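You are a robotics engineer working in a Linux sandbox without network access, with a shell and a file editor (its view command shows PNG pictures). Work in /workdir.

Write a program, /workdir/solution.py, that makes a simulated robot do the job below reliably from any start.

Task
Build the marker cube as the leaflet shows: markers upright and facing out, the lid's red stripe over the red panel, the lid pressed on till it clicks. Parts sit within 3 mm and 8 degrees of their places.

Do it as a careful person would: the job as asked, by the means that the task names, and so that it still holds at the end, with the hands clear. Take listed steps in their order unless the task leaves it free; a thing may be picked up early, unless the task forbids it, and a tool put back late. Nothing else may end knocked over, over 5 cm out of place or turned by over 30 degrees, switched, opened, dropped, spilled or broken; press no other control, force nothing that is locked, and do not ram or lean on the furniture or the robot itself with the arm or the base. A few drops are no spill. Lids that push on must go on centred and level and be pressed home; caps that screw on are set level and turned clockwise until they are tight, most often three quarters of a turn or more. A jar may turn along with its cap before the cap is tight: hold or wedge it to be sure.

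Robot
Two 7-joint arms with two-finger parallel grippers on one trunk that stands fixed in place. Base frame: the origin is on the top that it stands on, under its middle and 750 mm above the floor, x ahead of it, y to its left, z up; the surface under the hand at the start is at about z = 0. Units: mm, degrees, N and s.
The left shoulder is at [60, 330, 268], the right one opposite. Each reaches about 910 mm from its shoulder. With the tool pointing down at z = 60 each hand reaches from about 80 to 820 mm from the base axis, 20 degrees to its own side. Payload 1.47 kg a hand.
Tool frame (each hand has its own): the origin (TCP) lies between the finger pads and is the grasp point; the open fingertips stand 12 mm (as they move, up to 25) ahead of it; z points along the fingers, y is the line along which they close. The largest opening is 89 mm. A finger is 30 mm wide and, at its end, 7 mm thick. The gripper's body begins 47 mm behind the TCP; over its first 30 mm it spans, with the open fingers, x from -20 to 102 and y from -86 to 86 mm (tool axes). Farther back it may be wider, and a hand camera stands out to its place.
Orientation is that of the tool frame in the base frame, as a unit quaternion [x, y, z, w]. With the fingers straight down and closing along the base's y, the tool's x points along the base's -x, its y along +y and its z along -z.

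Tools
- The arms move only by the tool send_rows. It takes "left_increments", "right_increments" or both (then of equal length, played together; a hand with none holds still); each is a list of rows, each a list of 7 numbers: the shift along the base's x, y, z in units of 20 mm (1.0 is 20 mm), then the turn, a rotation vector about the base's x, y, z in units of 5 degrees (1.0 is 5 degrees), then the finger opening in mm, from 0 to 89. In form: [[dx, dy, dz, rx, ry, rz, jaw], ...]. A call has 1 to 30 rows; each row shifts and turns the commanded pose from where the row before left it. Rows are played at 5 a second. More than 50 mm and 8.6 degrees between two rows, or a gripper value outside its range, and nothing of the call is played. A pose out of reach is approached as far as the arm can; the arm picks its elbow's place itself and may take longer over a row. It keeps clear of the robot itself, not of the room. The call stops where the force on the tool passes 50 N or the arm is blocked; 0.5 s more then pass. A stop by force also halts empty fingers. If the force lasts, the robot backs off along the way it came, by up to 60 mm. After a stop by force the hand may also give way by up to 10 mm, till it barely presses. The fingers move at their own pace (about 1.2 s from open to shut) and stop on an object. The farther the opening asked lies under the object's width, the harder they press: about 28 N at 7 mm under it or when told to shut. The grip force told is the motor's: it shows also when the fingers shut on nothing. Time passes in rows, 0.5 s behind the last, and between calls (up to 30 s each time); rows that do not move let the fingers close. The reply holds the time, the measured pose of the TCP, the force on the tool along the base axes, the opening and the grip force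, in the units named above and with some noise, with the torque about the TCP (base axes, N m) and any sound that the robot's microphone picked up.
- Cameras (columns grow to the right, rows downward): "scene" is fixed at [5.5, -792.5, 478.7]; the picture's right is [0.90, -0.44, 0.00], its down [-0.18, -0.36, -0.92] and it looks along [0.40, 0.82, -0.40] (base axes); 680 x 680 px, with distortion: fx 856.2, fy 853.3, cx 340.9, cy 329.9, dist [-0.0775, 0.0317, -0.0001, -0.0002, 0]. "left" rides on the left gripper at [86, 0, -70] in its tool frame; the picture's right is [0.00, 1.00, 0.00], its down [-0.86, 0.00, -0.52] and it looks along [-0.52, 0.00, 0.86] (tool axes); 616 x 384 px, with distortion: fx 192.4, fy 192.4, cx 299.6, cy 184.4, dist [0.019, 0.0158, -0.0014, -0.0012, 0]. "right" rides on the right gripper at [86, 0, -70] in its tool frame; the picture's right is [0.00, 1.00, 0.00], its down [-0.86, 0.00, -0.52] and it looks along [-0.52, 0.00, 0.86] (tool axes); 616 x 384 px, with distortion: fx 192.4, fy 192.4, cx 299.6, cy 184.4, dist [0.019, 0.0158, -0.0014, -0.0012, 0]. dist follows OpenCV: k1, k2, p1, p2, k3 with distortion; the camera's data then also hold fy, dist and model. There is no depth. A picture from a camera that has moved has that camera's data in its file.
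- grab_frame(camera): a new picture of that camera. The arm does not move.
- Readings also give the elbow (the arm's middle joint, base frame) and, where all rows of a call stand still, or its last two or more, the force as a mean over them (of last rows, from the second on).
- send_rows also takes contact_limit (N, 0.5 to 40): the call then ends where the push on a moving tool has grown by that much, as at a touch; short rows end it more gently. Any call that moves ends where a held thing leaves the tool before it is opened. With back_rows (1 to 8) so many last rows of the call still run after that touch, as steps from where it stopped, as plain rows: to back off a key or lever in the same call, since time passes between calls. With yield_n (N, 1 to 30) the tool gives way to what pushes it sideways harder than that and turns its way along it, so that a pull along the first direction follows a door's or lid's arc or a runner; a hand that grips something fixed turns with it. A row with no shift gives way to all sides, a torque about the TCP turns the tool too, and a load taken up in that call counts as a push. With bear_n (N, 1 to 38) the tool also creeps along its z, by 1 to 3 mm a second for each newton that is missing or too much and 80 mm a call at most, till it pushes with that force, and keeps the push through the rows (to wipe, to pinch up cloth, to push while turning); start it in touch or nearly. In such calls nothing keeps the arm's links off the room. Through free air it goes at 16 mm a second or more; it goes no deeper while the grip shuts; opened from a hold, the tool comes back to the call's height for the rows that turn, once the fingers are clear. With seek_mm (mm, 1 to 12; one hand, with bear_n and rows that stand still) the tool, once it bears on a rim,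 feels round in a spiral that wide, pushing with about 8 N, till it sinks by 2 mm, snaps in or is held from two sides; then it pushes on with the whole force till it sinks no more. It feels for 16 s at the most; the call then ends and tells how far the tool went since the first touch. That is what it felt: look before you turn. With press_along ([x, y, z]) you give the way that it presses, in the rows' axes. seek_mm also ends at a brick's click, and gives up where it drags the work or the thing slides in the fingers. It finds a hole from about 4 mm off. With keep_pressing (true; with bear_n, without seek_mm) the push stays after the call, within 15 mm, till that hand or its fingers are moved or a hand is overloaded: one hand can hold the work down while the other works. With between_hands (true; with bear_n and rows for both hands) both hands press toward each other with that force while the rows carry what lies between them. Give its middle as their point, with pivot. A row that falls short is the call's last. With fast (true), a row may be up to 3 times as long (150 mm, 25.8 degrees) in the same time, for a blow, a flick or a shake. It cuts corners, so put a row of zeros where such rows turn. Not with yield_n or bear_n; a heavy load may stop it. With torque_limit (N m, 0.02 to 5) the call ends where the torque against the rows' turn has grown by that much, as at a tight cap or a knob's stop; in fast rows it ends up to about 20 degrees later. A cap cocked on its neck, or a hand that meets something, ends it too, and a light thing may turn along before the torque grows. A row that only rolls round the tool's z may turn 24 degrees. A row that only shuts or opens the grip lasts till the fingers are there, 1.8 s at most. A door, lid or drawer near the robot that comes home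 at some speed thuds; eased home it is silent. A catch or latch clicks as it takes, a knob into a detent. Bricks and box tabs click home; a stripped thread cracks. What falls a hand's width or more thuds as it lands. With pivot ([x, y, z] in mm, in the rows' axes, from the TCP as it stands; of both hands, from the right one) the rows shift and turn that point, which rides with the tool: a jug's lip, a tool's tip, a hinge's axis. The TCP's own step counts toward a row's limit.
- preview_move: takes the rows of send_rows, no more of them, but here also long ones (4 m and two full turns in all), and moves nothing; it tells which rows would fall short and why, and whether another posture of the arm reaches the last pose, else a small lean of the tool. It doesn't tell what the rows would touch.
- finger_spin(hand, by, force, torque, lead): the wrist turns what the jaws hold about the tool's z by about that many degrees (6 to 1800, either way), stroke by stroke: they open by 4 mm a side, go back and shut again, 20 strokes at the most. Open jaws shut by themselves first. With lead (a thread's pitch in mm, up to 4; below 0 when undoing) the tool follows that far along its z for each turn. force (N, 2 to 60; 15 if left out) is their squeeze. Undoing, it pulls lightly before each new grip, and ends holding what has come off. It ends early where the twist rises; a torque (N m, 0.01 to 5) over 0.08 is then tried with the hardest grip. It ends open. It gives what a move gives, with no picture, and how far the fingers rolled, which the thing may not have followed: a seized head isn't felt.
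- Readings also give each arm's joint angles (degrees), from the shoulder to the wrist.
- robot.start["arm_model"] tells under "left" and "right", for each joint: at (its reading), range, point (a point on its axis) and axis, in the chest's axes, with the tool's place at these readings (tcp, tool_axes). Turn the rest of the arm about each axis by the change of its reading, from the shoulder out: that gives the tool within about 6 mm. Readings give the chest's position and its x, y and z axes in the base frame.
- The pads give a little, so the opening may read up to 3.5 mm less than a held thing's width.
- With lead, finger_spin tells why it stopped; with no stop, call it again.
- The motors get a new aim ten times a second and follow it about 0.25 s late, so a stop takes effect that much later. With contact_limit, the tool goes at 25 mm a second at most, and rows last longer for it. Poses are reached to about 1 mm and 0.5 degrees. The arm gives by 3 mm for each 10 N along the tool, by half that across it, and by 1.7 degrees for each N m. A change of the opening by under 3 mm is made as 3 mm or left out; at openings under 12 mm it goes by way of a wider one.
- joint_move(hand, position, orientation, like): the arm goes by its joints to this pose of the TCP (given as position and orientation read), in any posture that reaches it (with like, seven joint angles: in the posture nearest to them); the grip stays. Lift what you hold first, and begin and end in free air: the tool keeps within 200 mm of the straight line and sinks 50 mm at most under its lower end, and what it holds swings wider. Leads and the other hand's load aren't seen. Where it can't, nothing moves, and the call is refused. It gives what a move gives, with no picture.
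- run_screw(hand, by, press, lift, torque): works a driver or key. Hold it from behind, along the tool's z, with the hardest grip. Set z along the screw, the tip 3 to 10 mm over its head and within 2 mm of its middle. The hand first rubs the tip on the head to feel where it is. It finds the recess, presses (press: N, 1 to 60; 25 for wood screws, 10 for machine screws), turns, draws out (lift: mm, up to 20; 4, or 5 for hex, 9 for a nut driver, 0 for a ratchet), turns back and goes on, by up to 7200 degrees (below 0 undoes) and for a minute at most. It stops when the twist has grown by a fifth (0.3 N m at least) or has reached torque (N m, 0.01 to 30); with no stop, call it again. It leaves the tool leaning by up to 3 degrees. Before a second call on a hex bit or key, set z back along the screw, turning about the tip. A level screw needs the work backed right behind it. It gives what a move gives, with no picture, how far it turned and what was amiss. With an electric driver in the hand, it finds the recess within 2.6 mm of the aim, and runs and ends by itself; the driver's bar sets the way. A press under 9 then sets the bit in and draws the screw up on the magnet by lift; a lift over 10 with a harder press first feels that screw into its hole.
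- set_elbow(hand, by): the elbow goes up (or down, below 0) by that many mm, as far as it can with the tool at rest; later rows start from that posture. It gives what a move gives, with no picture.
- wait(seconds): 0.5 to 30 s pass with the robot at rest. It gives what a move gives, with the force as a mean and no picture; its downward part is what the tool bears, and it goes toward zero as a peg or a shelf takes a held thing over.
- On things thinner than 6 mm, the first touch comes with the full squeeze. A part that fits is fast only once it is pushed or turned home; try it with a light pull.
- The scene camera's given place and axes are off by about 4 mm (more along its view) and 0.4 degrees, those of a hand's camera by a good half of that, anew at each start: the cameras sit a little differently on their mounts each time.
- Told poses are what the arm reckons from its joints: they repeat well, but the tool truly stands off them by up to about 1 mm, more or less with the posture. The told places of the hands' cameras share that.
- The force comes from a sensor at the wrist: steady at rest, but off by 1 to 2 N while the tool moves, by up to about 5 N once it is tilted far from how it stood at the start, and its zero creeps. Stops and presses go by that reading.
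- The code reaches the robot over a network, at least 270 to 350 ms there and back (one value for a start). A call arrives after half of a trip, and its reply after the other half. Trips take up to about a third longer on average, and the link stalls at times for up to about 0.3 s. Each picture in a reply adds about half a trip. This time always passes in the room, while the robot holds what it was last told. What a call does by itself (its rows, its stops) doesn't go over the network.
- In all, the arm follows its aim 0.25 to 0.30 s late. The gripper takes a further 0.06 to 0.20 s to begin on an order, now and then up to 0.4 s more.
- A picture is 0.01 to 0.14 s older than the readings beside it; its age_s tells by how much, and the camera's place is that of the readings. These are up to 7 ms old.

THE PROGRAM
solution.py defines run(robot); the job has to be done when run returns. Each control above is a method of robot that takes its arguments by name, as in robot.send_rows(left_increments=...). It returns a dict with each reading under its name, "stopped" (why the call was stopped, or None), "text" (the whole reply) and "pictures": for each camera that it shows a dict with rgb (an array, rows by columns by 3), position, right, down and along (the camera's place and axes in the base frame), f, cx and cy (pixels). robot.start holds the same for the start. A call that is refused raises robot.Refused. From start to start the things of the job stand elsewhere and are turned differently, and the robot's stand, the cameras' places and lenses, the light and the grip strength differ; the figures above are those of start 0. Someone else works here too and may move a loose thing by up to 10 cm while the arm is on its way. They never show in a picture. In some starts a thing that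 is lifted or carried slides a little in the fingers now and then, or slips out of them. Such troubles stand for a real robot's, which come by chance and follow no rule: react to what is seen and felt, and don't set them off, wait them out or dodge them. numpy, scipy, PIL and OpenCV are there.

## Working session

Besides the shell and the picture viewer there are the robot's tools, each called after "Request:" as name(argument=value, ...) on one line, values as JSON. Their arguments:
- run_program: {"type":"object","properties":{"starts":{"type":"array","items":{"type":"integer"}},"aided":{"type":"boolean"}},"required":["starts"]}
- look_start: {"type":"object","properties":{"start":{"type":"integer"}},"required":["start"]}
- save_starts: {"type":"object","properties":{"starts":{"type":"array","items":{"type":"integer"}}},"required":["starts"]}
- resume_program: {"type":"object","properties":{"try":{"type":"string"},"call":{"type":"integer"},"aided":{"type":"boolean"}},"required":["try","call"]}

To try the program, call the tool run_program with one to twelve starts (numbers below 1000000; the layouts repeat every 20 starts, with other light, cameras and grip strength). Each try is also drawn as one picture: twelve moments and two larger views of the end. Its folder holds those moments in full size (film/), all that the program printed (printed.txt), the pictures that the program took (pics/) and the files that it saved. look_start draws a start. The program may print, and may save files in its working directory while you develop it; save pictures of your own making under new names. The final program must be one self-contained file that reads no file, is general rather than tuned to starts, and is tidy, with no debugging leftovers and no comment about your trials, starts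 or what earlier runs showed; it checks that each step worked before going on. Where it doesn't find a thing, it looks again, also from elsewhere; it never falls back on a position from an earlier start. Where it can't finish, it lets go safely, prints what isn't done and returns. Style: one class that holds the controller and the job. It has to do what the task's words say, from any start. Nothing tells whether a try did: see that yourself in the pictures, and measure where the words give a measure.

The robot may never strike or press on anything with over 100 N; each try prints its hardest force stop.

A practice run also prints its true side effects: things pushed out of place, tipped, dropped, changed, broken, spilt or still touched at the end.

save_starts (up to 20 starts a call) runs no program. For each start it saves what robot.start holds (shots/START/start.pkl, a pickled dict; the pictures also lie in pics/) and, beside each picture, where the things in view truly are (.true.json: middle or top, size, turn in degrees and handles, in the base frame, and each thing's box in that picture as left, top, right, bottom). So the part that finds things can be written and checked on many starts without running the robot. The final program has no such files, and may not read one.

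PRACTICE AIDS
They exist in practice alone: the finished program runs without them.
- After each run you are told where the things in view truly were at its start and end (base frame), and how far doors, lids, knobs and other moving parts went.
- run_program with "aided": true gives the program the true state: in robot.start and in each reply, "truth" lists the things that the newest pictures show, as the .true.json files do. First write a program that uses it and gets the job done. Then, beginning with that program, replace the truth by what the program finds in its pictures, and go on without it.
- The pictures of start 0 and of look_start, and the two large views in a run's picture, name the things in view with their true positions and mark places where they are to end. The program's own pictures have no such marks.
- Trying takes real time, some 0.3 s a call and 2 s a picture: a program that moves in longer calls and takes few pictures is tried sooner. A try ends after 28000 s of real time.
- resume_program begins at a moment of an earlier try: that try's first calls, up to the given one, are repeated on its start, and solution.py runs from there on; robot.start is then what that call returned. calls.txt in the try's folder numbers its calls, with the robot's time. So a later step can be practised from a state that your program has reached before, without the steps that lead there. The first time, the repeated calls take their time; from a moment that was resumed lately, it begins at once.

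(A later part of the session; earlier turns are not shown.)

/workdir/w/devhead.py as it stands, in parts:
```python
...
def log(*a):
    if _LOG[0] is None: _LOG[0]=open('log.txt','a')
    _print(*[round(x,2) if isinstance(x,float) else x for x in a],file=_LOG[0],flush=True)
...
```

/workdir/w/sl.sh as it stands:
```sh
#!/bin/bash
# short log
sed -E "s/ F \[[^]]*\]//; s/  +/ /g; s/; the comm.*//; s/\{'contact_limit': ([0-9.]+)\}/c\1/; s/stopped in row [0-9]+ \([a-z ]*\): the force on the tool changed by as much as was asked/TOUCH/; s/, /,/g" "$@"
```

View /tmp/a.png

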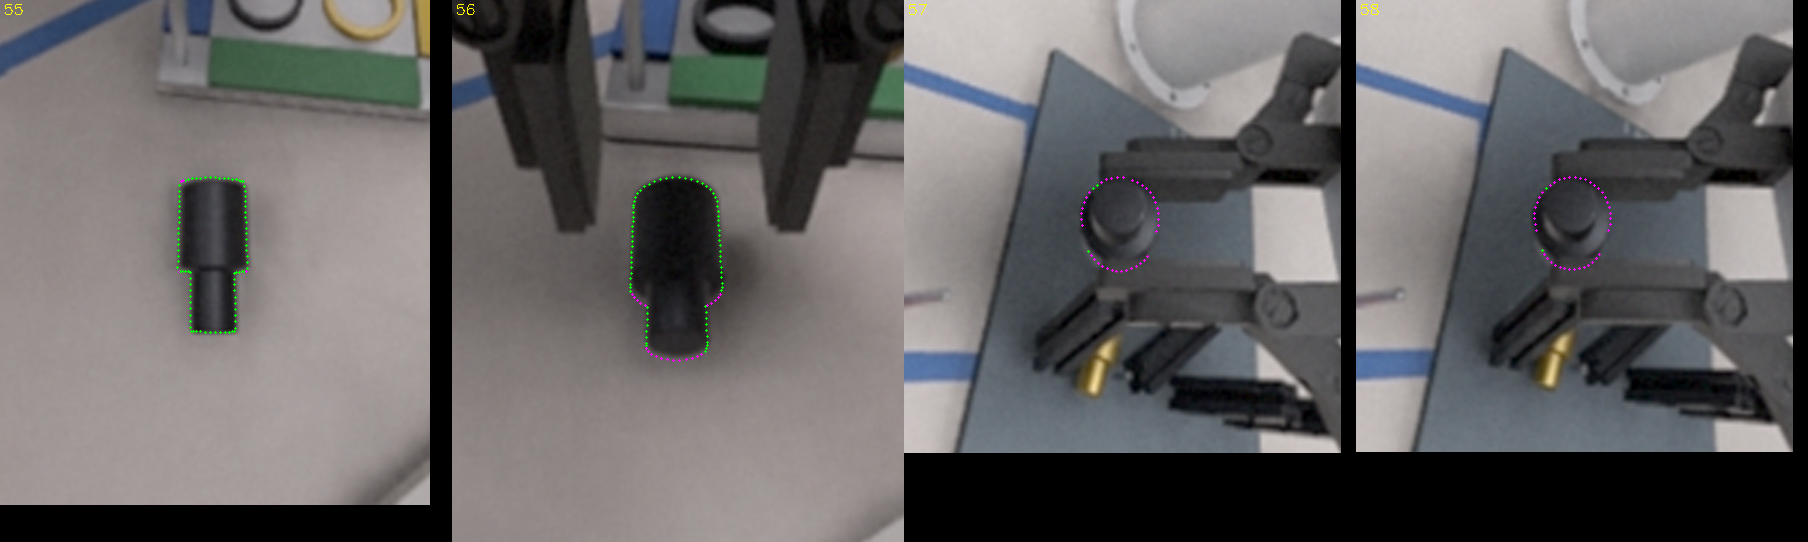

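```bash
cd /workdir; S(){ awk "/view $2 /{f=1} f{print} /view $3 /{exit}" runs/$1/log.txt | grep -v 'elbow\|PRINT' | bash w/sl.sh | sed 's/ J \[[^]]*\]//' | awk '/^ mv/{if($0~/stopped|TOUCH|heard/||NR==0){print p;print};p=$0;next} /^ view/{next} {print}' | cut -c1-150; }; echo 242; S 019_start242 94 104; echo 246; S 019_start246 75 79;  S 019_start246 83 94; cd w; python lv.py 2>&1 | tail -1; cat lv.py
```

```text
242
check red panel whole 0.56 [-0.1 0.2 -0.4 0. -0. -0. ] part 0.28 0.15 280 [-0.58 -1.22 -2.13 0.95 0.11 -1.25]
spot red panel ('(374.26 -117.19 3.09 y-167.9 t82.4)',0.9)
plans [(21.8,'r',-78,'s0'),(21.8,'l',-258,'s0'),(24.1,'r',-258,'s0'),(26.7,'l',-78,'s0')]
sight red panel (375.10 -117.38 2.80 y-168.1 t82.0) moved [ 0.8 -0.2 -0.3 -0.6 0.5 -0.2] q 0.85 0.99 348
plans [(22.3,'r',-78,'s0'),(24.6,'r',-258,'s0')]
 mv464 r t801 [ 390. -146.3 48.9] y-78 e [ 7.3 2.6 15.2 3.1 -2.9 -0.1] o 88.8 0.1 
 mv465 r t802 [ 392.4 -147.1 48.3] y-78 e [ 9.7 1.8 14.6 3.3 -2.9 -0.1] o 88.8 0.1 stopped in row 1 (right hand): the force on the tool passed its lim
TROUBLE red panel the right arm was stopped
==== red panel
plans [(22.4,'l',-258,'s0'),(23.8,'r',-78,'s0'),(24.6,'r',-258,'s0'),(26.8,'l',-78,'s0')]
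sight red panel (373.62 -115.99 2.86 y-167.7 t82.1) moved [-1.5 1.4 0.1 0.1 0.1 0.4] q 0.86 0.99 332
plans [(25.1,'l',-258,'s0'),(29.6,'l',-78,'s0')]
sight red panel (373.82 -115.85 3.14 y-167.8 t81.8) moved [ 0.2 0.1 0.3 -0.2 -0.5 -0. ] q 0.9 0.99 663
 mv483 l t831 [ 382.6 -151.2 39.5] y-258 e [-0.4 0.9 -1.7 0.1 -0.1 0. ] o 81.6 23.2 
 mv484 l t833 [ 382.4 -151. 147.8] y-258 e [-0.2 0.2 -7.7 0. 0. 0.1] o 72.0 0.1 stopped in row 4 (left hand): the held thing left the tool
TROUBLE red panel it slipped out of the fingers
==== red panel
check red panel whole 0.66 [ 0.1 0.1 -0.7 0. -0. 0.2] part 0.22 0.04 122 [ 0.5 -0.03 -2.5 0.03 0.69 -0.39]
spot red panel ('(387.69 -108.13 1.73 y177.7 t82.4)',0.87)
plans [(21.5,'l',88,'s0'),(23.0,'r',-92,'s0'),(24.8,'r',88,'s0'),(24.9,'l',-92,'s0')]
sight red panel (386.93 -107.18 0.81 y177.9 t81.7) moved [-0.8 0.9 -0.9 -0.8 0. 0.2] q 0.85 0.99 305
plans [(25.3,'l',88,'s0'),(28.7,'l',-92,'s0')]
sight red panel (387.18 -107.11 2.17 y177.9 t81.6) moved [ 0.2 0.1 1.4 -0.1 0.4 -0. ] q 0.9 0.99 677
sight red panel (270.02 118.61 159.46 y-179.1 t45.3) moved [-0.4 -0.3 -0. 0. -0. 0.9] q 0.96 1.0 32
246
spot blue panel ('(243.14 -17.20 1.84 y-17.9 t90.0)',0.9)
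plans [(12.4,'l',72,'s0'),(23.6,'r',-108,'s0'),(26.1,'r',72,'s0'),(26.7,'l',-108,'s0')]
sight blue panel (244.61 -15.36 1.37 y-18.1 t90.0) moved [ 1.5 1.8 -0.5 0. 0. -0.2] q 0.84 0.99 385
plans [(13.4,'l',72,'s0'),(29.2,'l',-108,'s0')]
sight blue panel (244.83 -15.31 2.24 y-18.0 t90.0) moved [ 0.2 0. 0.9 -0. -0. 0.1] q 0.84 0.99 771
 mv350 l t599 [255.9 18.2 22.3] y72 e [ 0.4 -0.4 0.6 -0.1 -0.1 -0.4] o 88.8 0.0 
 mv351 l t600 [256. 18.8 20.9] y72 e [ 0.5 0.2 7.7 -0.4 -0.3 0. ] o 89.1 0.0 c6 TOUCH
TROUBLE blue panel the fingers met something on their way to it
==== blue panel
plans [(14.6,'l',72,'s0'),(26.2,'r',-108,'s0'),(26.8,'r',72,'s0'),(29.2,'l',-108,'s0')]
sight blue panel (244.47 -15.27 1.46 y-17.9 t90.0) moved [-0.4 0. -0.8 -0. -0. 0.1] q 0.84 0.99 385
plans [(14.6,'l',72,'s0'),(28.5,'l',-108,'s0')]
sight blue panel (243.29 -14.10 2.02 y-18.5 t90.0) moved [ 0.2 0.1 0.4 -0. 0. -0. ] q 0.84 0.98 776
 mv377 l t636 [254.3 19.1 21.1] y71 e [ 0. -0.7 -0.3 -0.1 -0.4 -0. ] o 88.8 0.0 
 mv378 l t638 [255.5 19.7 20.6] y71 e [ 1.2 -0.1 7.7 0.1 0.1 -0.1] o 88.8 0.0 c6 TOUCH
TROUBLE blue panel the fingers met something on their way to it
==== blue panel
plans [(18.1,'l',71,'s0'),(25.1,'r',-109,'s0'),(26.2,'r',71,'s0'),(28.1,'l',-109,'s0')]
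sight blue panel (243.32 -14.19 1.69 y-18.4 t90.0) moved [ 0. -0.1 -0.3 0. 0. 0.1] q 0.83 0.99 386
plans [(18.7,'l',72,'s0'),(27.7,'l',-108,'s0')]
sight blue panel (243.56 -14.13 2.18 y-18.5 t90.0) moved [ 0.2 0.1 0.5 -0. 0. -0.1] q 0.84 0.98 776
sight blue panel (267.67 -2.93 158.50 y-179.5 t45.2) moved [-1.9 -0.8 -0. 0.1 -0. 0.4] q 0.95 0.99 72
sight blue panel (266.35 -1.69 156.57 y180.0 t44.8) moved [-1.5 1.2 -2. -0.4 -0.1 -0.6] q 0.96 0.99 163
load [ 0.31 0.32 -0.32 0.01 0.17 0.08] slide 0 0.11 0.11 0.91 80
sight base (317.37 156.03 0.69 y123.7 t0.0) moved [-0.1 0.2 0.9 0. 0. -0.1] q 0.81 0.93 759
load [ 0.32 0.27 -0.34 0.03 0.17 0.07] slide 0 0.0 0.0 0.88 17
sight base (317.38 156.12 0.81 y123.8 t0.0) moved [ 0. 0.1 0.1 0. -0. 0.1] q 0.77 0.9 1460
 mv427 r t720 [292.3 194.6 174.1] y-146 e [ 0.2 -0. -0.2 0.2 -0.3 -0.1] o 4.1 25.7 c6 
 mv428 r t722 [290.6 194. 160.3] y-146 e [-1. -0.4 77. -0.1 -0. -0. ] o 4.1 25.4 c6 TOUCH
INSERT blue panel [0 0] height 68.97 [ 1.13 -0.12]
 mv429 r t723 [292.3 194.5 173.6] y-146 e [ 0.7 -0. 0.3 0.1 -0.1 0. ] o 4.1 26.1 
 mv430 r t725 [290.3 194.7 160.3] y-146 e [-1.2 0.4 77. -0. 0.1 -0. ] o 4.1 24.9 c6 TOUCH
INSERT blue panel [0 0] height 68.97 [ 0.94 -1. ]
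 mv431 r t726 [292.7 194.1 173.6] y-146 e [ 1.1 -0.3 0.3 0. 0. 0. ] o 4.1 25.6 
 mv432 r t728 [290.5 193.9 159.3] y-146 e [-0.3 0.1 76. -0.1 -0. -0. ] o 4.1 25.1 c6 TOUCH
INSERT blue panel [1. 0.] height 67.97 [ 1.26 -0.09]
 mv433 r t729 [291.3 193.5 173.9] y-146 e [ 0.5 -0.5 0.6 0. 0. 0. ] o 4.1 25.6 
 mv434 r t731 [292.2 195.6 167. ] y-146 e [-0.2 0.5 83.7 0.1 -0.1 0. ] o 4.1 25.8 c6 TOUCH
INSERT blue panel [-1. 0.] height 75.67 [-1.27 -0.65]
 mv435 r t732 [292.1 195.1 172.8] y-146 e [-0.2 0.2 -0.5 -0. 0.1 -0. ] o 4.1 25.5 
 mv436 r t734 [292.9 193.4 163. ] y-146 e [ 0.7 -0.2 79.7 0. -0.1 0. ] o 4.1 25.8 c6 TOUCH
INSERT blue panel [0. 1.] height 71.67 [-0.63 1.57]
 mv437 r t735 [291.4 193.7 173.5] y-146 e [-0.7 0.2 0.2 -0. 0.1 -0. ] o 4.1 25.9 
 mv438 r t737 [290.4 195.1 160.3] y-146 e [-0.7 -0.1 77. 0. 0. 0. ] o 4.1 25.8 c6 TOUCH
INSERT blue panel [-0. -1.] height 68.97 [ 0.64 -1.28]
TROUBLE blue panel it does not go in
TROUBLE GAVE UP the blue panel could not be put in
==== red panel
 mv447 r t750 [208.2 225.4 200.5] y-75 e [-0.5 0.3 0.1 -0. 0.2 0.2] o 4.1 25.4 
 mv448 r t752 [227.3 184.8 200.6] y-118 e [-0.9 4.1 0.3 -0. 0. 4.6] o 0.0 22.5 stopped in row 6 (right hand): the held thing left the tool
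TROUBLE red panel it slipped out of the fingers
==== red panel
plans [(2.3,'r',-270,0),(3.1,'r',-90,0),(3.2,'r',-270,20),(3.5,'r',-90,20)]
sight red panel (319.06 -257.81 7.89 y-90.2 t0.0) moved [-0.1 0.3 0.1 -0. -0. -0.4] q 0.96 1.0 46
plans [(2.3,'r',90,0),(3.1,'r',-90,0),(3.2,'r',90,20),(3.5,'r',-90,20)]
sight red panel (319.25 -257.70 7.97 y-90.2 t0.0) moved [ 0.2 0.1 0.1 0. -0. -0. ] q 0.94 0.96 134
load [-0.5 0.25 -0.6 0.03 -0.17 0.07] slide 0 0.73 0.73 1.0 36
sight base (317.57 156.03 0.75 y123.7 t0.0) moved [ 0.2 -0.1 -0.1 -0. -0. -0.1] q 0.8 0.9 762
DROP red panel [355. 181. 191.] None
load [-0.5 0.25 -0.6 0.03 -0.17 0.07] slide 0 0.0 0.0 0.0 2
sight base (317.38 156.02 0.43 y123.9 t0.0) moved [-0.2 -0. -0.3 -0. -0. 0.1] q 0.76 0.91 1446
 mv477 r t798 [355.4 181.6 190.5] y-56 e [-0.4 -0.2 -0. 0.1 -0.2 -0. ] o 4.1 25.7 
 mv479 r t803 [356.3 182.4 190.6] y-56 e [ 0.7 0.5 18.8 0.3 -0.2 -0. ] o 4.1 25.6 c6 TOUCH
 mv479 r t803 [356.3 182.4 190.6] y-56 e [ 0.7 0.5 18.8 0.3 -0.2 -0. ] o 4.1 25.6 c6 TOUCH
 mv480 r t805 [355.7 181.8 190.8] y-56 e [ 0.4 0.3 110. 0.1 -0.1 -0.1] o 4.1 25.3 c6 TOUCH
INSERT red panel [0 0] height 102.04 [ 0.1 -0.59]
TROUBLE red panel it does not go in
==== red panel
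 mv482 r t807 [390.8 129.4 198.3] y-56 e [-1.1 1.4 0.4 0.6 -0.1 -0. ] o 4.1 25.5 
 mv484 r t810 [394.5 128.4 192.7] y-56 e [ 2.6 0.4 4.8 0.6 -0.3 0.1] o 0.0 23.1 stopped in row 1 (right hand): the held thing left the tool
TROUBLE red panel it slipped out of the fingers
==== red panel
IndexError: list index out of range
from core import *
def lv(run,n):
    d=pickle.load(open(glob.glob(f'/workdir/runs/{run}*/v{n:03d}.pkl')[0],'rb'))
    v=make_view(d['picture'],d['camera'],gripper_body(d['tool'],d['opening'])); v.d=d; return v
def pic(run,n,crop=None,sc=1,gamma=.65):
    d=pickle.load(open(glob.glob(f'/workdir/runs/{run}*/v{n:03d}.pkl')[0],'rb'))
    return show(d['picture'],crop,sc,gamma,str(n))
if __name__=='__main__':
    run,cols,sc=sys.argv[1],int(sys.argv[2]),float(sys.argv[3]); crop=None if sys.argv[4]=='-' else tuple(map(int,sys.argv[4].split(',')))
    mont([pic(run,int(n),crop,sc) for n in sys.argv[5:]],cols,'/tmp/a.png')
```

```bash
cd /workdir; cat > w/S.sh <<'E'
awk "/view $2 /{f=1} f{print} /view $3 /{exit}" /workdir/runs/$1/log.txt | grep -v 'elbow\|PRINT' | bash /workdir/w/sl.sh | sed 's/ J \[[^]]*\]//' | awk '/^ mv/{if($0~/stopped|TOUCH|heard|bear/){print p;print};p=$0;next} /^ view/{next} {print}' | uniq | cut -c1-170
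E
bash w/S.sh 019_start250 87 93; grep -B1 -A3 'seek\|first touch' runs/019_start2{50,47,42}/texts.txt | grep -v '^--$\|joints allow\|send_rows' | cut -c1-260; cd w; python lv.py 019_start246 3 1 - 76 77 86 87 88 89
```

```text
spot lid ('(353.15 -91.71 5.19 y-82.6 t4.5)',0.81)
plans [(1.1,'l',-263,0),(6.9,'r',-83,0),(7.0,'r',-263,0),(7.1,'r',-83,-20)]
sight lid (353.10 -92.44 5.65 y-82.5 t5.5) moved [-0. -0.7 0.5 -1. 0.3 0.1] q 0.82 1.0 270
plans [(1.2,'l',-263,0),(7.2,'l',-263,20),(7.9,'l',-263,35),(14.5,'l',-83,0)]
sight lid (353.20 -92.31 6.71 y-82.5 t5.4) moved [ 0.1 0.1 1.1 0.1 -0.1 -0. ] q 0.75 1.0 495
load [-0.08 -0.24 -0.81 -0.13 -0.01 0.11] slide 0 0.91 0.91 0.96 238
sight base (363.88 26.57 0.24 y-82.7 t0.0) moved [-0.1 -1.4 -0.5 -0. 0. 0.3] q 0.65 0.84 446
load [-0.09 -0.24 -0.8 -0.18 -0.04 0.12] slide 0 0.94 0.94 0.96 237
sight base (363.96 26.40 0.32 y-82.8 t0.0) moved [ 0.1 -0.2 0.1 0. -0. -0. ] q 0.7 0.9 822
 mv462 l t803 [364.3 26.8 140.5] y-262 e [ 0.2 0.3 0.1 -0.2 0.2 0.2] o 48.1 19.8 c6 
 mv463 l t804 [363.9 26.5 131.9] y-262 e [-0.4 -0.2 14. 0. 0. 0. ] o 48.1 20.4 c6 TOUCH
INSERT lid [0 0] height 6.04 [ 0.12 -0.39]
 mv463 l t804 [363.9 26.5 131.9] y-262 e [-0.4 -0.2 14. 0. 0. 0. ] o 48.1 20.4 c6 TOUCH
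 mv464 l t819 [355.9 24.2 127.9] y-266 e [-8.4 -2.5 10. -0.4 0. -3.2] o 48.1 20.3 {'bear_n': 6,'seek_mm': 3} 
SEEK lid height 2.04 [ 1.63 -8.68]
 mv464 l t819 [355.9 24.2 127.9] y-266 e [-8.4 -2.5 10. -0.4 0. -3.2] o 48.1 20.3 {'bear_n': 6,'seek_mm': 3} 
 mv465 l t820 [356.2 23.6 125.8] y-266 e [-8.1 -3.1 7.9 -0.1 -0.1 -3.2] o 48.1 20.3 {'bear_n': 30} ('heard','snap')
check lid whole 0.27 [-9.7 -3. 0.7 -0.5 6.8 -1.4] part 0.63 0.37 259 [ 0.36 0.02 -0.2 -0.24 -0.5 0.23]
TROUBLE lid it is not seen in its seat
==== lid
runs/019_start250/texts.txt:the left tool went since the first touch: [-8.2, -2.4, 0.2]
runs/019_start250/texts.txt-heard: snap
runs/019_start247/texts.txt:the right tool went since the first touch: [-1.1, -0.4, -5.4]
runs/019_start247/texts.txt-stopped in row 1 (right hand): it sank and bears again, or is held from two sides; the commanded pose is now the measured one
runs/019_start242/texts.txt:the right tool went since the first touch: [-4.2, -1.7, 0.3]
runs/019_start242/texts.txt-stops so far: 1, the hardest at 60 N
runs/019_start242/texts.txt-stopped in row 1 (right hand): it sank and bears again, or is held from two sides; the commanded pose is now the measured one
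```

View /tmp/a.png

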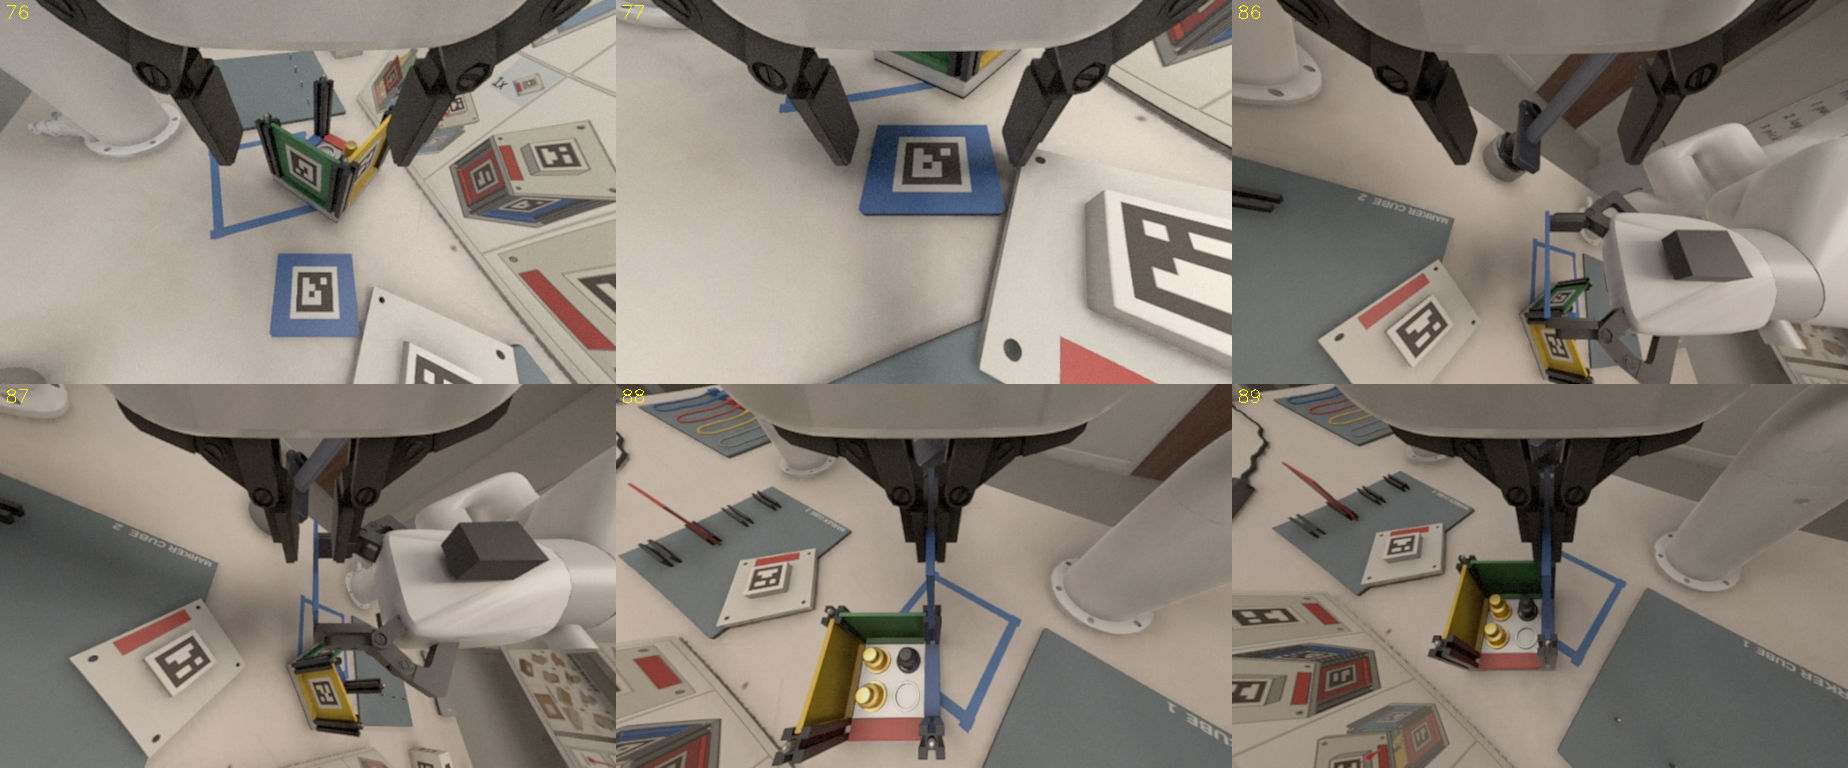

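```bash
cd /workdir; bash w/S.sh 019_start251 89 91 | head -12; grep -A8 'GAVE UP the blue' runs/019_start246/log.txt | bash w/sl.sh | cut -c1-140;  grep -B3 'GAVE UP the blue' runs/019_start246/log.txt | bash w/sl.sh | cut -c1-140; grep -A6 'GAVE UP the steel' runs/019_start240/log.txt | bash w/sl.sh | cut -c1-140; grep -h '^sight.* t4[3-7]' runs/01[5-9]*/log.txt | awk '{print $2,$3}' | paste - <(grep -h '^sight.* t4[3-7]' runs/01[5-9]*/log.txt | sed 's/.*moved//') | cut -c1-90; bash w/S.sh 019_start240 74 76
```

```text
spot yellow panel ('(152.33 -71.27 -0.72 y-41.0 t0.0)',0.95)
plans [(1.7,'l',-221,0),(2.3,'r',-41,0),(2.8,'r',-221,0),(3.0,'l',-41,0)]
 mv464 r t807 [ 249.8 -529.4 339.7] y-120 e [ 0.2 0.7 -0.1 0.2 -0.1 -0.3] o 22.1 0.1 
 mv466 l t811 [205.4 357.7 282.5] y-232 e [12.9 50.6 16.5 0.5 -0. 4.7] o 88.8 0.0 stopped in row 8 (left hand): the arm was blocked (arm near the robot's body)
TROUBLE yellow panel the left arm was stopped
==== yellow panel
plans [(2.3,'r',-41,0),(2.8,'r',-221,0),(3.0,'l',-41,0),(3.2,'l',-221,0)]
sight yellow panel (153.31 -72.41 -0.04 y-41.2 t0.0) moved [ 1. -1.1 0.7 0. -0. -0.3] q 0.9 0.93 88
plans [(2.3,'r',-41,0),(2.8,'r',-221,0),(3.5,'r',-221,20),(6.3,'r',-221,35)]
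TROUBLE GAVE UP the blue panel could not be put in
 mv441 r t742 [208.7 224.8 200. ] y-76 e [ 0.6 0. -0.3 0.1 -0.3 -0.3] o 4.1 25.9 J [-77,-25,146,94,14,66,-39] 
 mv442 r t744 [208.7 225.1 200.4] y-76 e [ 0.6 0.3 0.1 0.1 -0.3 -0.3] o 4.1 25.1 J [-94,-22,167,94,5,65,-33] elbow 
 mv443 r t745 [190.4 231.3 200.5] y-60 e [ 24. -8.5 0.2 0.1 -0.1 -19.8] o 4.1 25.5 J [-89,-22,164,93,7,65,-48] 
 mv444 r t746 [190.5 231.2 200.5] y-60 e [ 24.1 -8.6 0.2 0.1 -0.1 -19.9] o 4.1 25.5 J [-89,-22,164,93,6,65,-48] elbow 
 mv445 r t748 [190.5 231.2 200.5] y-60 e [ 24.1 -8.6 0.2 0.1 -0.1 -19.9] o 4.1 25.9 J [-89,-22,164,93,6,65,-48] 
 mv446 r t749 [190.5 231.2 200.5] y-60 e [ 24.1 -8.6 0.2 0.1 -0.1 -19.9] o 4.1 25.8 J [-89,-22,164,93,6,65,-48] elbow 
 mv447 r t750 [208.2 225.4 200.5] y-75 e [-0.5 0.3 0.1 -0. 0.2 0.2] o 4.1 25.4 J [-82,-24,152,93,12,66,-37] 
==== red panel
PRINT blue panel: it does not go in
TROUBLE blue panel it does not go in
 mv440 r t740 [291.5 194.7 199.7] y-146 e [-0.9 -0.4 -0.7 -0. 0.1 -0. ] o 4.1 25.6 J [-75,-29,132,94,22,68,18] 
TROUBLE GAVE UP the blue panel could not be put in
TROUBLE GAVE UP the steel weight could not be put in
 mv374 r t628 [ 230. -227.6 309.6] y-152 e [-0.1 -0.7 -1.3 0.4 0.3 0.1] o 88.7 0.1 J [37,-57,-4,146,-2,92,6] 
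 mv375 r t630 [ 240.1 -378.7 326.2] y-143 e [-0.1 -0.3 0.8 -0.3 -0.1 -0. ] o 88.7 0.0 J [34,-68,-22,142,-21,103,-16] 
 mv376 r t632 [ 250.7 -530.1 339.6] y-120 e [ 0.4 -0.1 -0.2 0.1 -0.1 0.3] o 88.7 0.0 J [41,-72,-39,128,-41,113,-52] 
 mv377 r t634 [ 251.1 -529.3 339.5] y-120 e [ 0.8 0.7 -0.3 -0. -0.2 0.1] o 88.7 0.0 J [-23,-42,-15,132,-10,88,-94] elbow 
 mv378 l t636 [270.4 371.1 165.4] y-223 e [0.3 0.6 0.1 0.1 0.2 0. ] o 21.6 19.0 J [-12,-65,-14,174,1,63,-62] 
 mv379 l t638 [270.4 493.3 156.6] y-201 e [-0.1 -0.4 -0.8 -0.1 0.2 -0.2] o 21.6 19.0 J [-25,-38,-13,162,-10,56,-50] 
brass weight	 [ 2.5  2.7 -0.2  0.1  0.1 -4.9] q 0.92 1.0 15
brass weight	 [-0.3  1.  -1.1  0.   0.   0. ] q 0.95 1.0 20
brass weight	 [1.4 0.8 0.1 0.  0.  0.4] q 0.96 1.0 15
brass weight	 [ 0.6  0.8 -0.8  0.1 -0.  -1. ] q 0.93 0.96 23
brass weight	 [ 1.2  1.  -0.   0.   0.   0.1] q 0.95 1.0 13
brass weight	 [-0.3  1.  -0.9  0.  -0.  -0. ] q 0.97 1.0 20
brass weight	 [1.3 0.6 0.1 0.  0.  0.2] q 0.93 1.0 13
brass weight	 [-0.8  1.3 -1.2  0.1 -0.  -0.3] q 0.95 1.0 20
steel weight	 [-0.   0.4  0.1 -0.   0.   0.2] q 0.72 0.85 13
steel weight	 [-0.1  0.4 -0.5  0.  -0.  -0.1] q 0.81 0.89 19
brass weight	 [ 0.2  0.4  0.1 -0.   0.   0.1] q 0.95 1.0 14
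brass weight	 [ 0.6 -0.3  0.4  0.  -0.  -0.6] q 0.96 1.0 21
steel weight	 [ 1.4 -2.3  0.2 -0.   0.  -0.2] q 0.7 0.85 13
steel weight	 [ 0.6  0.7  0.8 -0.1 -0.   0.4] q 0.78 0.9 20
steel weight	 [-2.5  1.4  0.1  0.2  0.1  3.7] q 0.7 0.86 14
steel weight	 [-0.8  0.9 -1.3  0.1  0.   0.9] q 0.79 0.9 21
steel weight	 [ 0.3  2.5  0.1 -0.   0.   0. ] q 0.61 0.73 11
steel weight	 [-0.2  0.8 -1.1  0.1 -0.  -0.2] q 0.73 0.82 17
brass weight	 [ 0.3  1.9  0.1  0.   0.  -0.5] q 0.96 1.0 12
brass weight	 [ 0.1 -0.7 -0.5 -0.5 -0.1  0.7] q 0.95 1.0 28
steel weight	 [-0.1 -7.  -0.1  0.   0.  -0.1] q 0.12 0.12 24
steel weight	 [-4.6 -4.9 -0.  -0.   0.   1. ] q 0.17 0.18 22
steel weight	 [-0.1 -0.3 -0.  -0.   0.   0. ] q 0.0 0.0 22
steel weight	 [-4.4 -5.5 -0.1 -0.   0.   0.9] q 0.22 0.23 22
steel weight	 [-1.9 -6.4 -0.1  0.  -0.  -0.2] q 0.12 0.13 23
corner post	 [-0.  -0.5  0.2  0.4  0.1  0.1] q 0.61 0.69 48
corner post	 [ 0.3 -0.5 -0.1 -0.5 -0.  -0.2] q 0.89 0.95 125
corner post	 [-0.1 -1.2  0.  -0.  -0.   0.3] q 0.72 0.83 23
corner post	 [ 0.5  0.8  0.   0.3  0.3 -0.9] q 0.88 0.95 122
steel weight	 [-0.7  1.3  0.2 -0.1  0.   0.5] q 0.89 1.0 12
steel weight	 [ 0.2 -0.3  0.4  0.1 -0.  -0.1] q 0.9 1.0 20
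corner post	 [ 2.6 -0.7  0.   0.   0.1 -1.2] q 0.91 1.0 30
corner post	 [ 0.6  0.3  1.1  0.5 -0.5  0.1] q 0.95 1.0 105
red panel	 [-0.4 -0.3 -0.   0.  -0.   0.9] q 0.96 1.0 32
red panel	 [ 1.1  1.5  0.3  1.1 -0.3 -0.6] q 0.94 1.0 81
brass weight	 [ 0.5 -2.3  0.2 -0.  -0.   2.9] q 0.86 0.92 26
brass weight	 [ 0.6  0.9 -0.2  1.4 -0.2 -2.7] q 0.81 0.86 44
blue panel	 [-1.9 -0.8 -0.   0.1 -0.   0.4] q 0.95 0.99 72
blue panel	 [-1.5  1.2 -2.  -0.4 -0.1 -0.6] q 0.96 0.99 163
corner post	 [-2.6  1.5  0.   0.2 -0.   2.9] q 0.89 1.0 19
corner post	 [ 2.2  1.1 -1.  -0.1  0.5 -2.5] q 0.92 0.99 85
steel weight	 [0.5 1.6 0.  0.  0.  0.1] q 0.57 0.67 12
steel weight	 [-0.2  0.3 -0.3  0.1 -0.  -0. ] q 0.71 0.79 19
spot corner post ('(272.51 349.96 17.61 y26.1 t90.0)',0.76)
plans [(7.4,'r',-64,'s-20'),(7.9,'l',-244,'s0'),(10.0,'l',-64,'s0'),(11.4,'l',-64,'s-20')]
sight corner post (273.53 348.82 16.72 y25.1 t90.0) moved [ 1. -1.1 -0.9 0. 0. -1. ] q 0.32 0.45 132
plans [(7.5,'r',-65,'s-20'),(11.6,'r',-65,'s0'),(14.9,'r',-245,'s0'),(15.5,'r',-245,'s-35')]
 mv447 r t749 [290.3 316.8 74.8] y-65 e [-0.1 3.2 10.2 0.7 -0.7 0.4] o 39.6 6.7 
 mv448 r t751 [288.7 306.4 124.3] y-65 e [ -0.8 -7.3 -21.7 -1.3 1. -0.1] o 33.2 0.2 stopped in row 3 (right hand): the held thing left the tool
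TROUBLE corner post the right arm was stopped
==== corner post
plans [(5.5,'l',-245,'s0'),(7.4,'l',-65,'s0'),(9.0,'r',-65,'s-20'),(11.4,'l',-65,'s-20')]
```

```bash
cd /workdir; ls; wc -l src/*; cat w/build.py; cat src/a_head.py src/b_shapes.py src/c_parts.py
```

```text
pics
runs
shots
solution.py
src
start0
w
   92 src/a_head.py
   65 src/b_shapes.py
  112 src/c_parts.py
   85 src/d_rays.py
  206 src/e_see.py
   21 src/f_grip.py
  186 src/g_find.py
  136 src/h_plan.py
  258 src/m_arm.py
  282 src/n_job.py
 1443 total
import glob,sys,re
src=''.join(open(f).read().rstrip('\n')+'\n\n' for f in sorted(glob.glob('/workdir/src/[a-z]_*.py')))
src=re.sub(r'\n+(\n(?:def |class |# -----))',r'\n\n\1',src)
src=re.sub(r'(# -{64} .*)\n+(def |class )',r'\1\n\n\2',src)
if sys.argv[1]=='final':
    src=''.join(l for l in src.splitlines(True) if not l.rstrip().endswith('#dev')).rstrip('\n')+'\n'
else:
    src+='\n'+open('/workdir/w/devhead.py').read()+'\n'+open(f'/workdir/w/{sys.argv[1]}.py').read()
open('/workdir/solution.py','w').write(src); compile(src,'s','exec'); print(len(src.splitlines()),'lines')
"""Builds the marker cube with two arms, guided by the hand cameras.

Units are mm, degrees and N. A pose is a 4 x 4 matrix in the robot's base frame.
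"""
from contextlib import suppress
from itertools import product
from types import SimpleNamespace

import cv2
import numpy as np
from scipy.spatial.transform import Rotation


# ---------------------------------------------------------------- poses

UP = np.array([0.0, 0.0, 1.0])


def shift(x=0.0, y=0.0, z=0.0):
    pose = np.eye(4)
    pose[:3, 3] = x, y, z
    return pose


def turn(x=0.0, y=0.0, z=0.0):
    """The pose that turns by a rotation vector."""
    pose = np.eye(4)
    pose[:3, :3] = Rotation.from_rotvec([x, y, z], degrees=True).as_matrix()
    return pose


def raised(pose, height):
    return shift(z=height) @ pose


def inverse(pose):
    result = np.eye(4)
    result[:3, :3] = pose[:3, :3].T
    result[:3, 3] = -pose[:3, 3] @ pose[:3, :3]
    return result


def apply(pose, points):
    return np.asarray(points, float) @ pose[:3, :3].T + pose[:3, 3]


def nudged(pose, step):
    """The pose shifted by step[:3] and turned about its origin by step[3:], in base axes."""
    result = turn(*step[3:]) @ pose
    result[:3, 3] = pose[:3, 3] + step[:3]
    return result


def step_between(start, end):
    """The step with which nudged() takes start to end."""
    rotation = Rotation.from_matrix(end[:3, :3] @ start[:3, :3].T)
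    return np.r_[end[:3, 3] - start[:3, 3], rotation.as_rotvec(degrees=True)]


def wrap(angle, period=360.0):
    return (angle + period / 2) % period - period / 2


def bearing(vector):
    return np.degrees(np.arctan2(vector[1], vector[0]))


def heading(angle):
    return np.array([np.cos(np.radians(angle)), np.sin(np.radians(angle)), 0.0])


def tilt(pose):
    return np.degrees(np.arccos(np.clip(pose[2, 2], -1, 1)))


def unit(vectors):
    return vectors / np.maximum(np.linalg.norm(vectors, axis=-1, keepdims=True), 1e-9)


def gap(a, b):
    """The level distance between two poses."""
    return np.linalg.norm(a[:2, 3] - b[:2, 3])


def tool_pose(position, yaw, pitch=0.0):
    """Fingers down, the camera looking toward yaw; a pitch swings the fingers that way too."""
    return shift(*position) @ turn(z=yaw) @ turn(y=180 - pitch)


def tool_yaw(pose):
    return bearing(pose[:, 1]) - 90


# ---------------------------------------------------------------- shapes of the parts

GROUND, RED, GREEN, BLUE, YELLOW, DARK, LIGHT, UNSURE = range(8)


def box(colour, centre, size):
    return SimpleNamespace(colour=colour, centre=np.array(centre, float), half=np.array(size) / 2, bore=None)


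def tube(colour, centre, diameter, height, bore=0.0):
    """An upright cylinder, hollow if it has a bore."""
    half = np.array([diameter, diameter, height]) / 2
    return SimpleNamespace(colour=colour, centre=np.array(centre, float), half=half, bore=bore / 2)


def spaced(half, spacing):
    count = max(1, round(2 * half / spacing))
    return ((np.arange(count) + 0.5) / count * 2 - 1) * half


def solid_edges(solid, spacing):
    """Points on a solid's edges, each followed by the edge's direction."""
    rows = []
    if solid.bore is None:
        for along in range(3):
            if solid.half[along] < 0.2:
                continue
            across = [axis for axis in range(3) if axis != along]
            for signs in product(*[(-1, 1) if solid.half[axis] > 0.2 else (0,) for axis in across]):
                for place in spaced(solid.half[along], spacing):
                    offset = np.eye(3)[along] * place
                    offset[across] = solid.half[across] * signs
                    rows.append([*(solid.centre + offset), *np.eye(3)[along]])
        return rows
    for radius, end in product({solid.half[0], solid.bore} - {0}, (-1, 1) if solid.half[2] > 0.2 else (0,)):
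        for angle in spaced(180, min(30, np.degrees(spacing / radius))):
            rows.append([*(solid.centre + radius * heading(angle) + end * solid.half[2] * UP), *heading(angle + 90)])
    return rows


def shape(solids, spacing=2.0):
    edges = np.array([row for solid in solids if solid.colour != UNSURE for row in solid_edges(solid, spacing)])
    low = np.min([solid.centre - solid.half for solid in solids], axis=0)
    high = np.max([solid.centre + solid.half for solid in solids], axis=0)
    return SimpleNamespace(solids=solids, edges=edges.reshape(-1, 6), spacing=spacing, low=low, high=high)


def marker(centre, across, up, side, rows):
    """A black square with white cells, printed on a face."""
    across, up = np.array(across, float), np.array(up, float)
    out, face, cell = np.cross(across, up), np.abs(across + up), side / 6
    solids = [box(DARK, centre, face * side + 0.02 * np.abs(out))]
    for row, column in product(range(4), repeat=2):
        if rows[row][column] == "1":
            middle = centre + cell * ((column - 1.5) * across + (1.5 - row) * up)
            solids.append(box(LIGHT, middle, face * cell + 0.04 * np.abs(out)))
    return solids


def placed(solids, pose):
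    """Copies of solids at a pose that is turned by quarter turns about z."""
    return [SimpleNamespace(colour=solid.colour, centre=apply(pose, solid.centre), bore=solid.bore,
                            half=abs(pose[:3, :3]) @ solid.half) for solid in solids]


DECK = 14.5            # height of the base plate, on which weights and posts stand
SILL_TOP = 18.5        # height of the coloured sills, on which the panels stand
ROD_TOP = 102.0
ROD_PITCH = 46.0       # rods, sills and panels lie this far from the middle
RING_PITCH = 18.0
POST_LENGTH = 80.0
PANEL_WIDTH, PANEL_HEIGHT = 82.0, 74.0
LID_PLATE, LID_HEIGHT, LID_KNOB = 8.0, 21.0, 48.0
BOARD = 8.0            # thickness of the kitting boards

SIDES = {RED: 0, BLUE: 90, GREEN: 180, YELLOW: 270}    # each side's turn from the red one, which faces -y
CORNERS = list(product((-1, 1), repeat=2))
RINGS = {(-1, -1): YELLOW, (-1, 1): YELLOW, (1, 1): DARK, (1, -1): UNSURE}
MARKERS = {RED: ("0111", "0000", "1111", "0011"), GREEN: ("0111", "0101", "0001", "1011"),
           BLUE: ("1001", "1100", "1010", "1110"), YELLOW: ("1101", "0011", "1100", "1001")}


def base_shape():
    solids = [box(LIGHT, (0, 0, DECK / 2), (110, 110, DECK))]
    for colour, side in SIDES.items():
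        centre = ROD_PITCH * heading(side - 90) + UP * (DECK + SILL_TOP) / 2
        solids.append(box(colour, centre, (*((18, 73) if side % 180 else (73, 18)), SILL_TOP - DECK)))
    for (x, y), colour in RINGS.items():
        solids.append(tube(colour, (x * RING_PITCH, y * RING_PITCH, DECK + 3), 28.7, 6, 22.9))
        solids.append(tube(UNSURE, (x * ROD_PITCH, y * ROD_PITCH, (DECK + ROD_TOP) / 2), 5, ROD_TOP - DECK))
    return shape(solids)


def weight_shape(colour):
    return shape([tube(colour, (0, 0, 12.3), 21.2, 24.6), tube(colour, (0, 0, 32), 13.2, 15.2)], 1.5)


def post_shape():
    solids = [box(DARK, (x * 5.75, y * 5.75, POST_LENGTH / 2), (5.9, 5.9, POST_LENGTH)) for x, y in CORNERS]
    return shape(solids + [box(DARK, (0, 0, POST_LENGTH / 2), (8.7, 8.7, POST_LENGTH))], 1.5)


def panel_shape(colour):
    """A panel stands on its origin; its marker faces -y."""
    middle = np.array([0, -2, PANEL_HEIGHT / 2])
    return shape([box(colour, (0, 0, PANEL_HEIGHT / 2), (PANEL_WIDTH, 4, PANEL_HEIGHT)),
                  box(LIGHT, middle, (46.4, 0.01, 46.4)),
                  *marker(middle, (1, 0, 0), UP, 36, MARKERS[colour])])


def lid_shape():
    """The lid lies on its origin; its stripe is toward -y."""
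    solids = [box(LIGHT, (0, 0, LID_PLATE / 2), (110, 110, LID_PLATE)),
              box(LIGHT, (0, 0, LID_HEIGHT / 2), (LID_KNOB, LID_KNOB, LID_HEIGHT)),
              box(RED, (0, -44, LID_PLATE), (64, 16, 0.02)),
              *marker(UP * LID_HEIGHT, (1, 0, 0), (0, 1, 0), 37.4, ("1011", "0000", "0110", "1111"))]
    holes = [tube(DARK, (x * ROD_PITCH, y * ROD_PITCH, LID_PLATE), 5.5, 0.02) for x, y in CORNERS]
    return shape(solids + holes)


def rails_shape():
    """The holder in which a panel stands on its board."""
    return shape([box(DARK, (0, side * 4.7, 7), (60, 4, 14)) for side in (-1, 1)])


NAMES = {RED: "red", GREEN: "green", BLUE: "blue", YELLOW: "yellow"}

# How each kind of part is taken from the top: its width there, the fingertips' height over its foot, the opening to
# come down with, the turns of the hand that fit it and the greatest pitch with which it can be put in; how far over
# its seat it first meets the cube, below which height it has gone in, and whether it may feel round for its seat.
KINDS = {"weight": SimpleNamespace(width=14, tips=27, opening=28, turns=range(0, 360, 15), pitch=20,
                                   entry=6, home=2.5, seeks=True),
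         "post": SimpleNamespace(width=18, tips=52, opening=32, turns=range(0, 360, 90), pitch=20,
                                 entry=ROD_TOP - DECK, home=25, seeks=False),
         "panel": SimpleNamespace(width=4, tips=46, opening=22, turns=(0, 180), pitch=35,
                                  entry=DECK + POST_LENGTH - SILL_TOP, home=25, seeks=False),
         "lid": SimpleNamespace(width=LID_KNOB, tips=LID_PLATE + 1.5, opening=66, turns=range(0, 360, 90), pitch=0,
                                entry=ROD_TOP - DECK - POST_LENGTH, home=3.5, seeks=True)}

# How a part that lies is taken from the side: its width there, the opening, how far from its foot the fingers
# grip, and how far their tips pass its axis.
SIDE_GRIPS = {"weight": SimpleNamespace(width=22, opening=34, height=12, past=6),
              "post": SimpleNamespace(width=18, opening=32, height=25, past=5),
              "panel": SimpleNamespace(width=PANEL_WIDTH, opening=89, height=PANEL_HEIGHT / 2, past=2.5)}


def make_base():
    return SimpleNamespace(name="base", kind="base", colour=None, shape=base_shape(), pose=None, lost=False)


def make_part(name, kind, colour, part_shape):
    return SimpleNamespace(name=name, kind=kind, colour=colour, shape=part_shape, pose=None, seat=None,
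                           mounted=False, lost=False, failures=[])


def make_parts():
    """The parts in the order in which they go in."""
    return [make_part("brass weight", "weight", YELLOW, weight_shape(YELLOW)),
            make_part("brass weight", "weight", YELLOW, weight_shape(YELLOW)),
            make_part("steel weight", "weight", DARK, weight_shape(DARK)),
            *(make_part("corner post", "post", DARK, post_shape()) for _ in CORNERS),
            *(make_part(f"{NAMES[colour]} panel", "panel", colour, panel_shape(colour))
              for colour in (YELLOW, GREEN, BLUE, RED)),
            make_part("lid", "lid", None, lid_shape())]


def seats(part):
    """The poses in the base at which a part may sit."""
    if part.kind == "weight":
        return [shift(x * RING_PITCH, y * RING_PITCH, DECK) for (x, y), ring in RINGS.items() if ring == part.colour]
    if part.kind == "post":
        return [shift(x * ROD_PITCH, y * ROD_PITCH, DECK) for x, y in CORNERS]
    if part.kind == "panel":
        return [turn(z=SIDES[part.colour]) @ shift(0, -ROD_PITCH, SILL_TOP)]
    return [shift(z=DECK + POST_LENGTH)]
```

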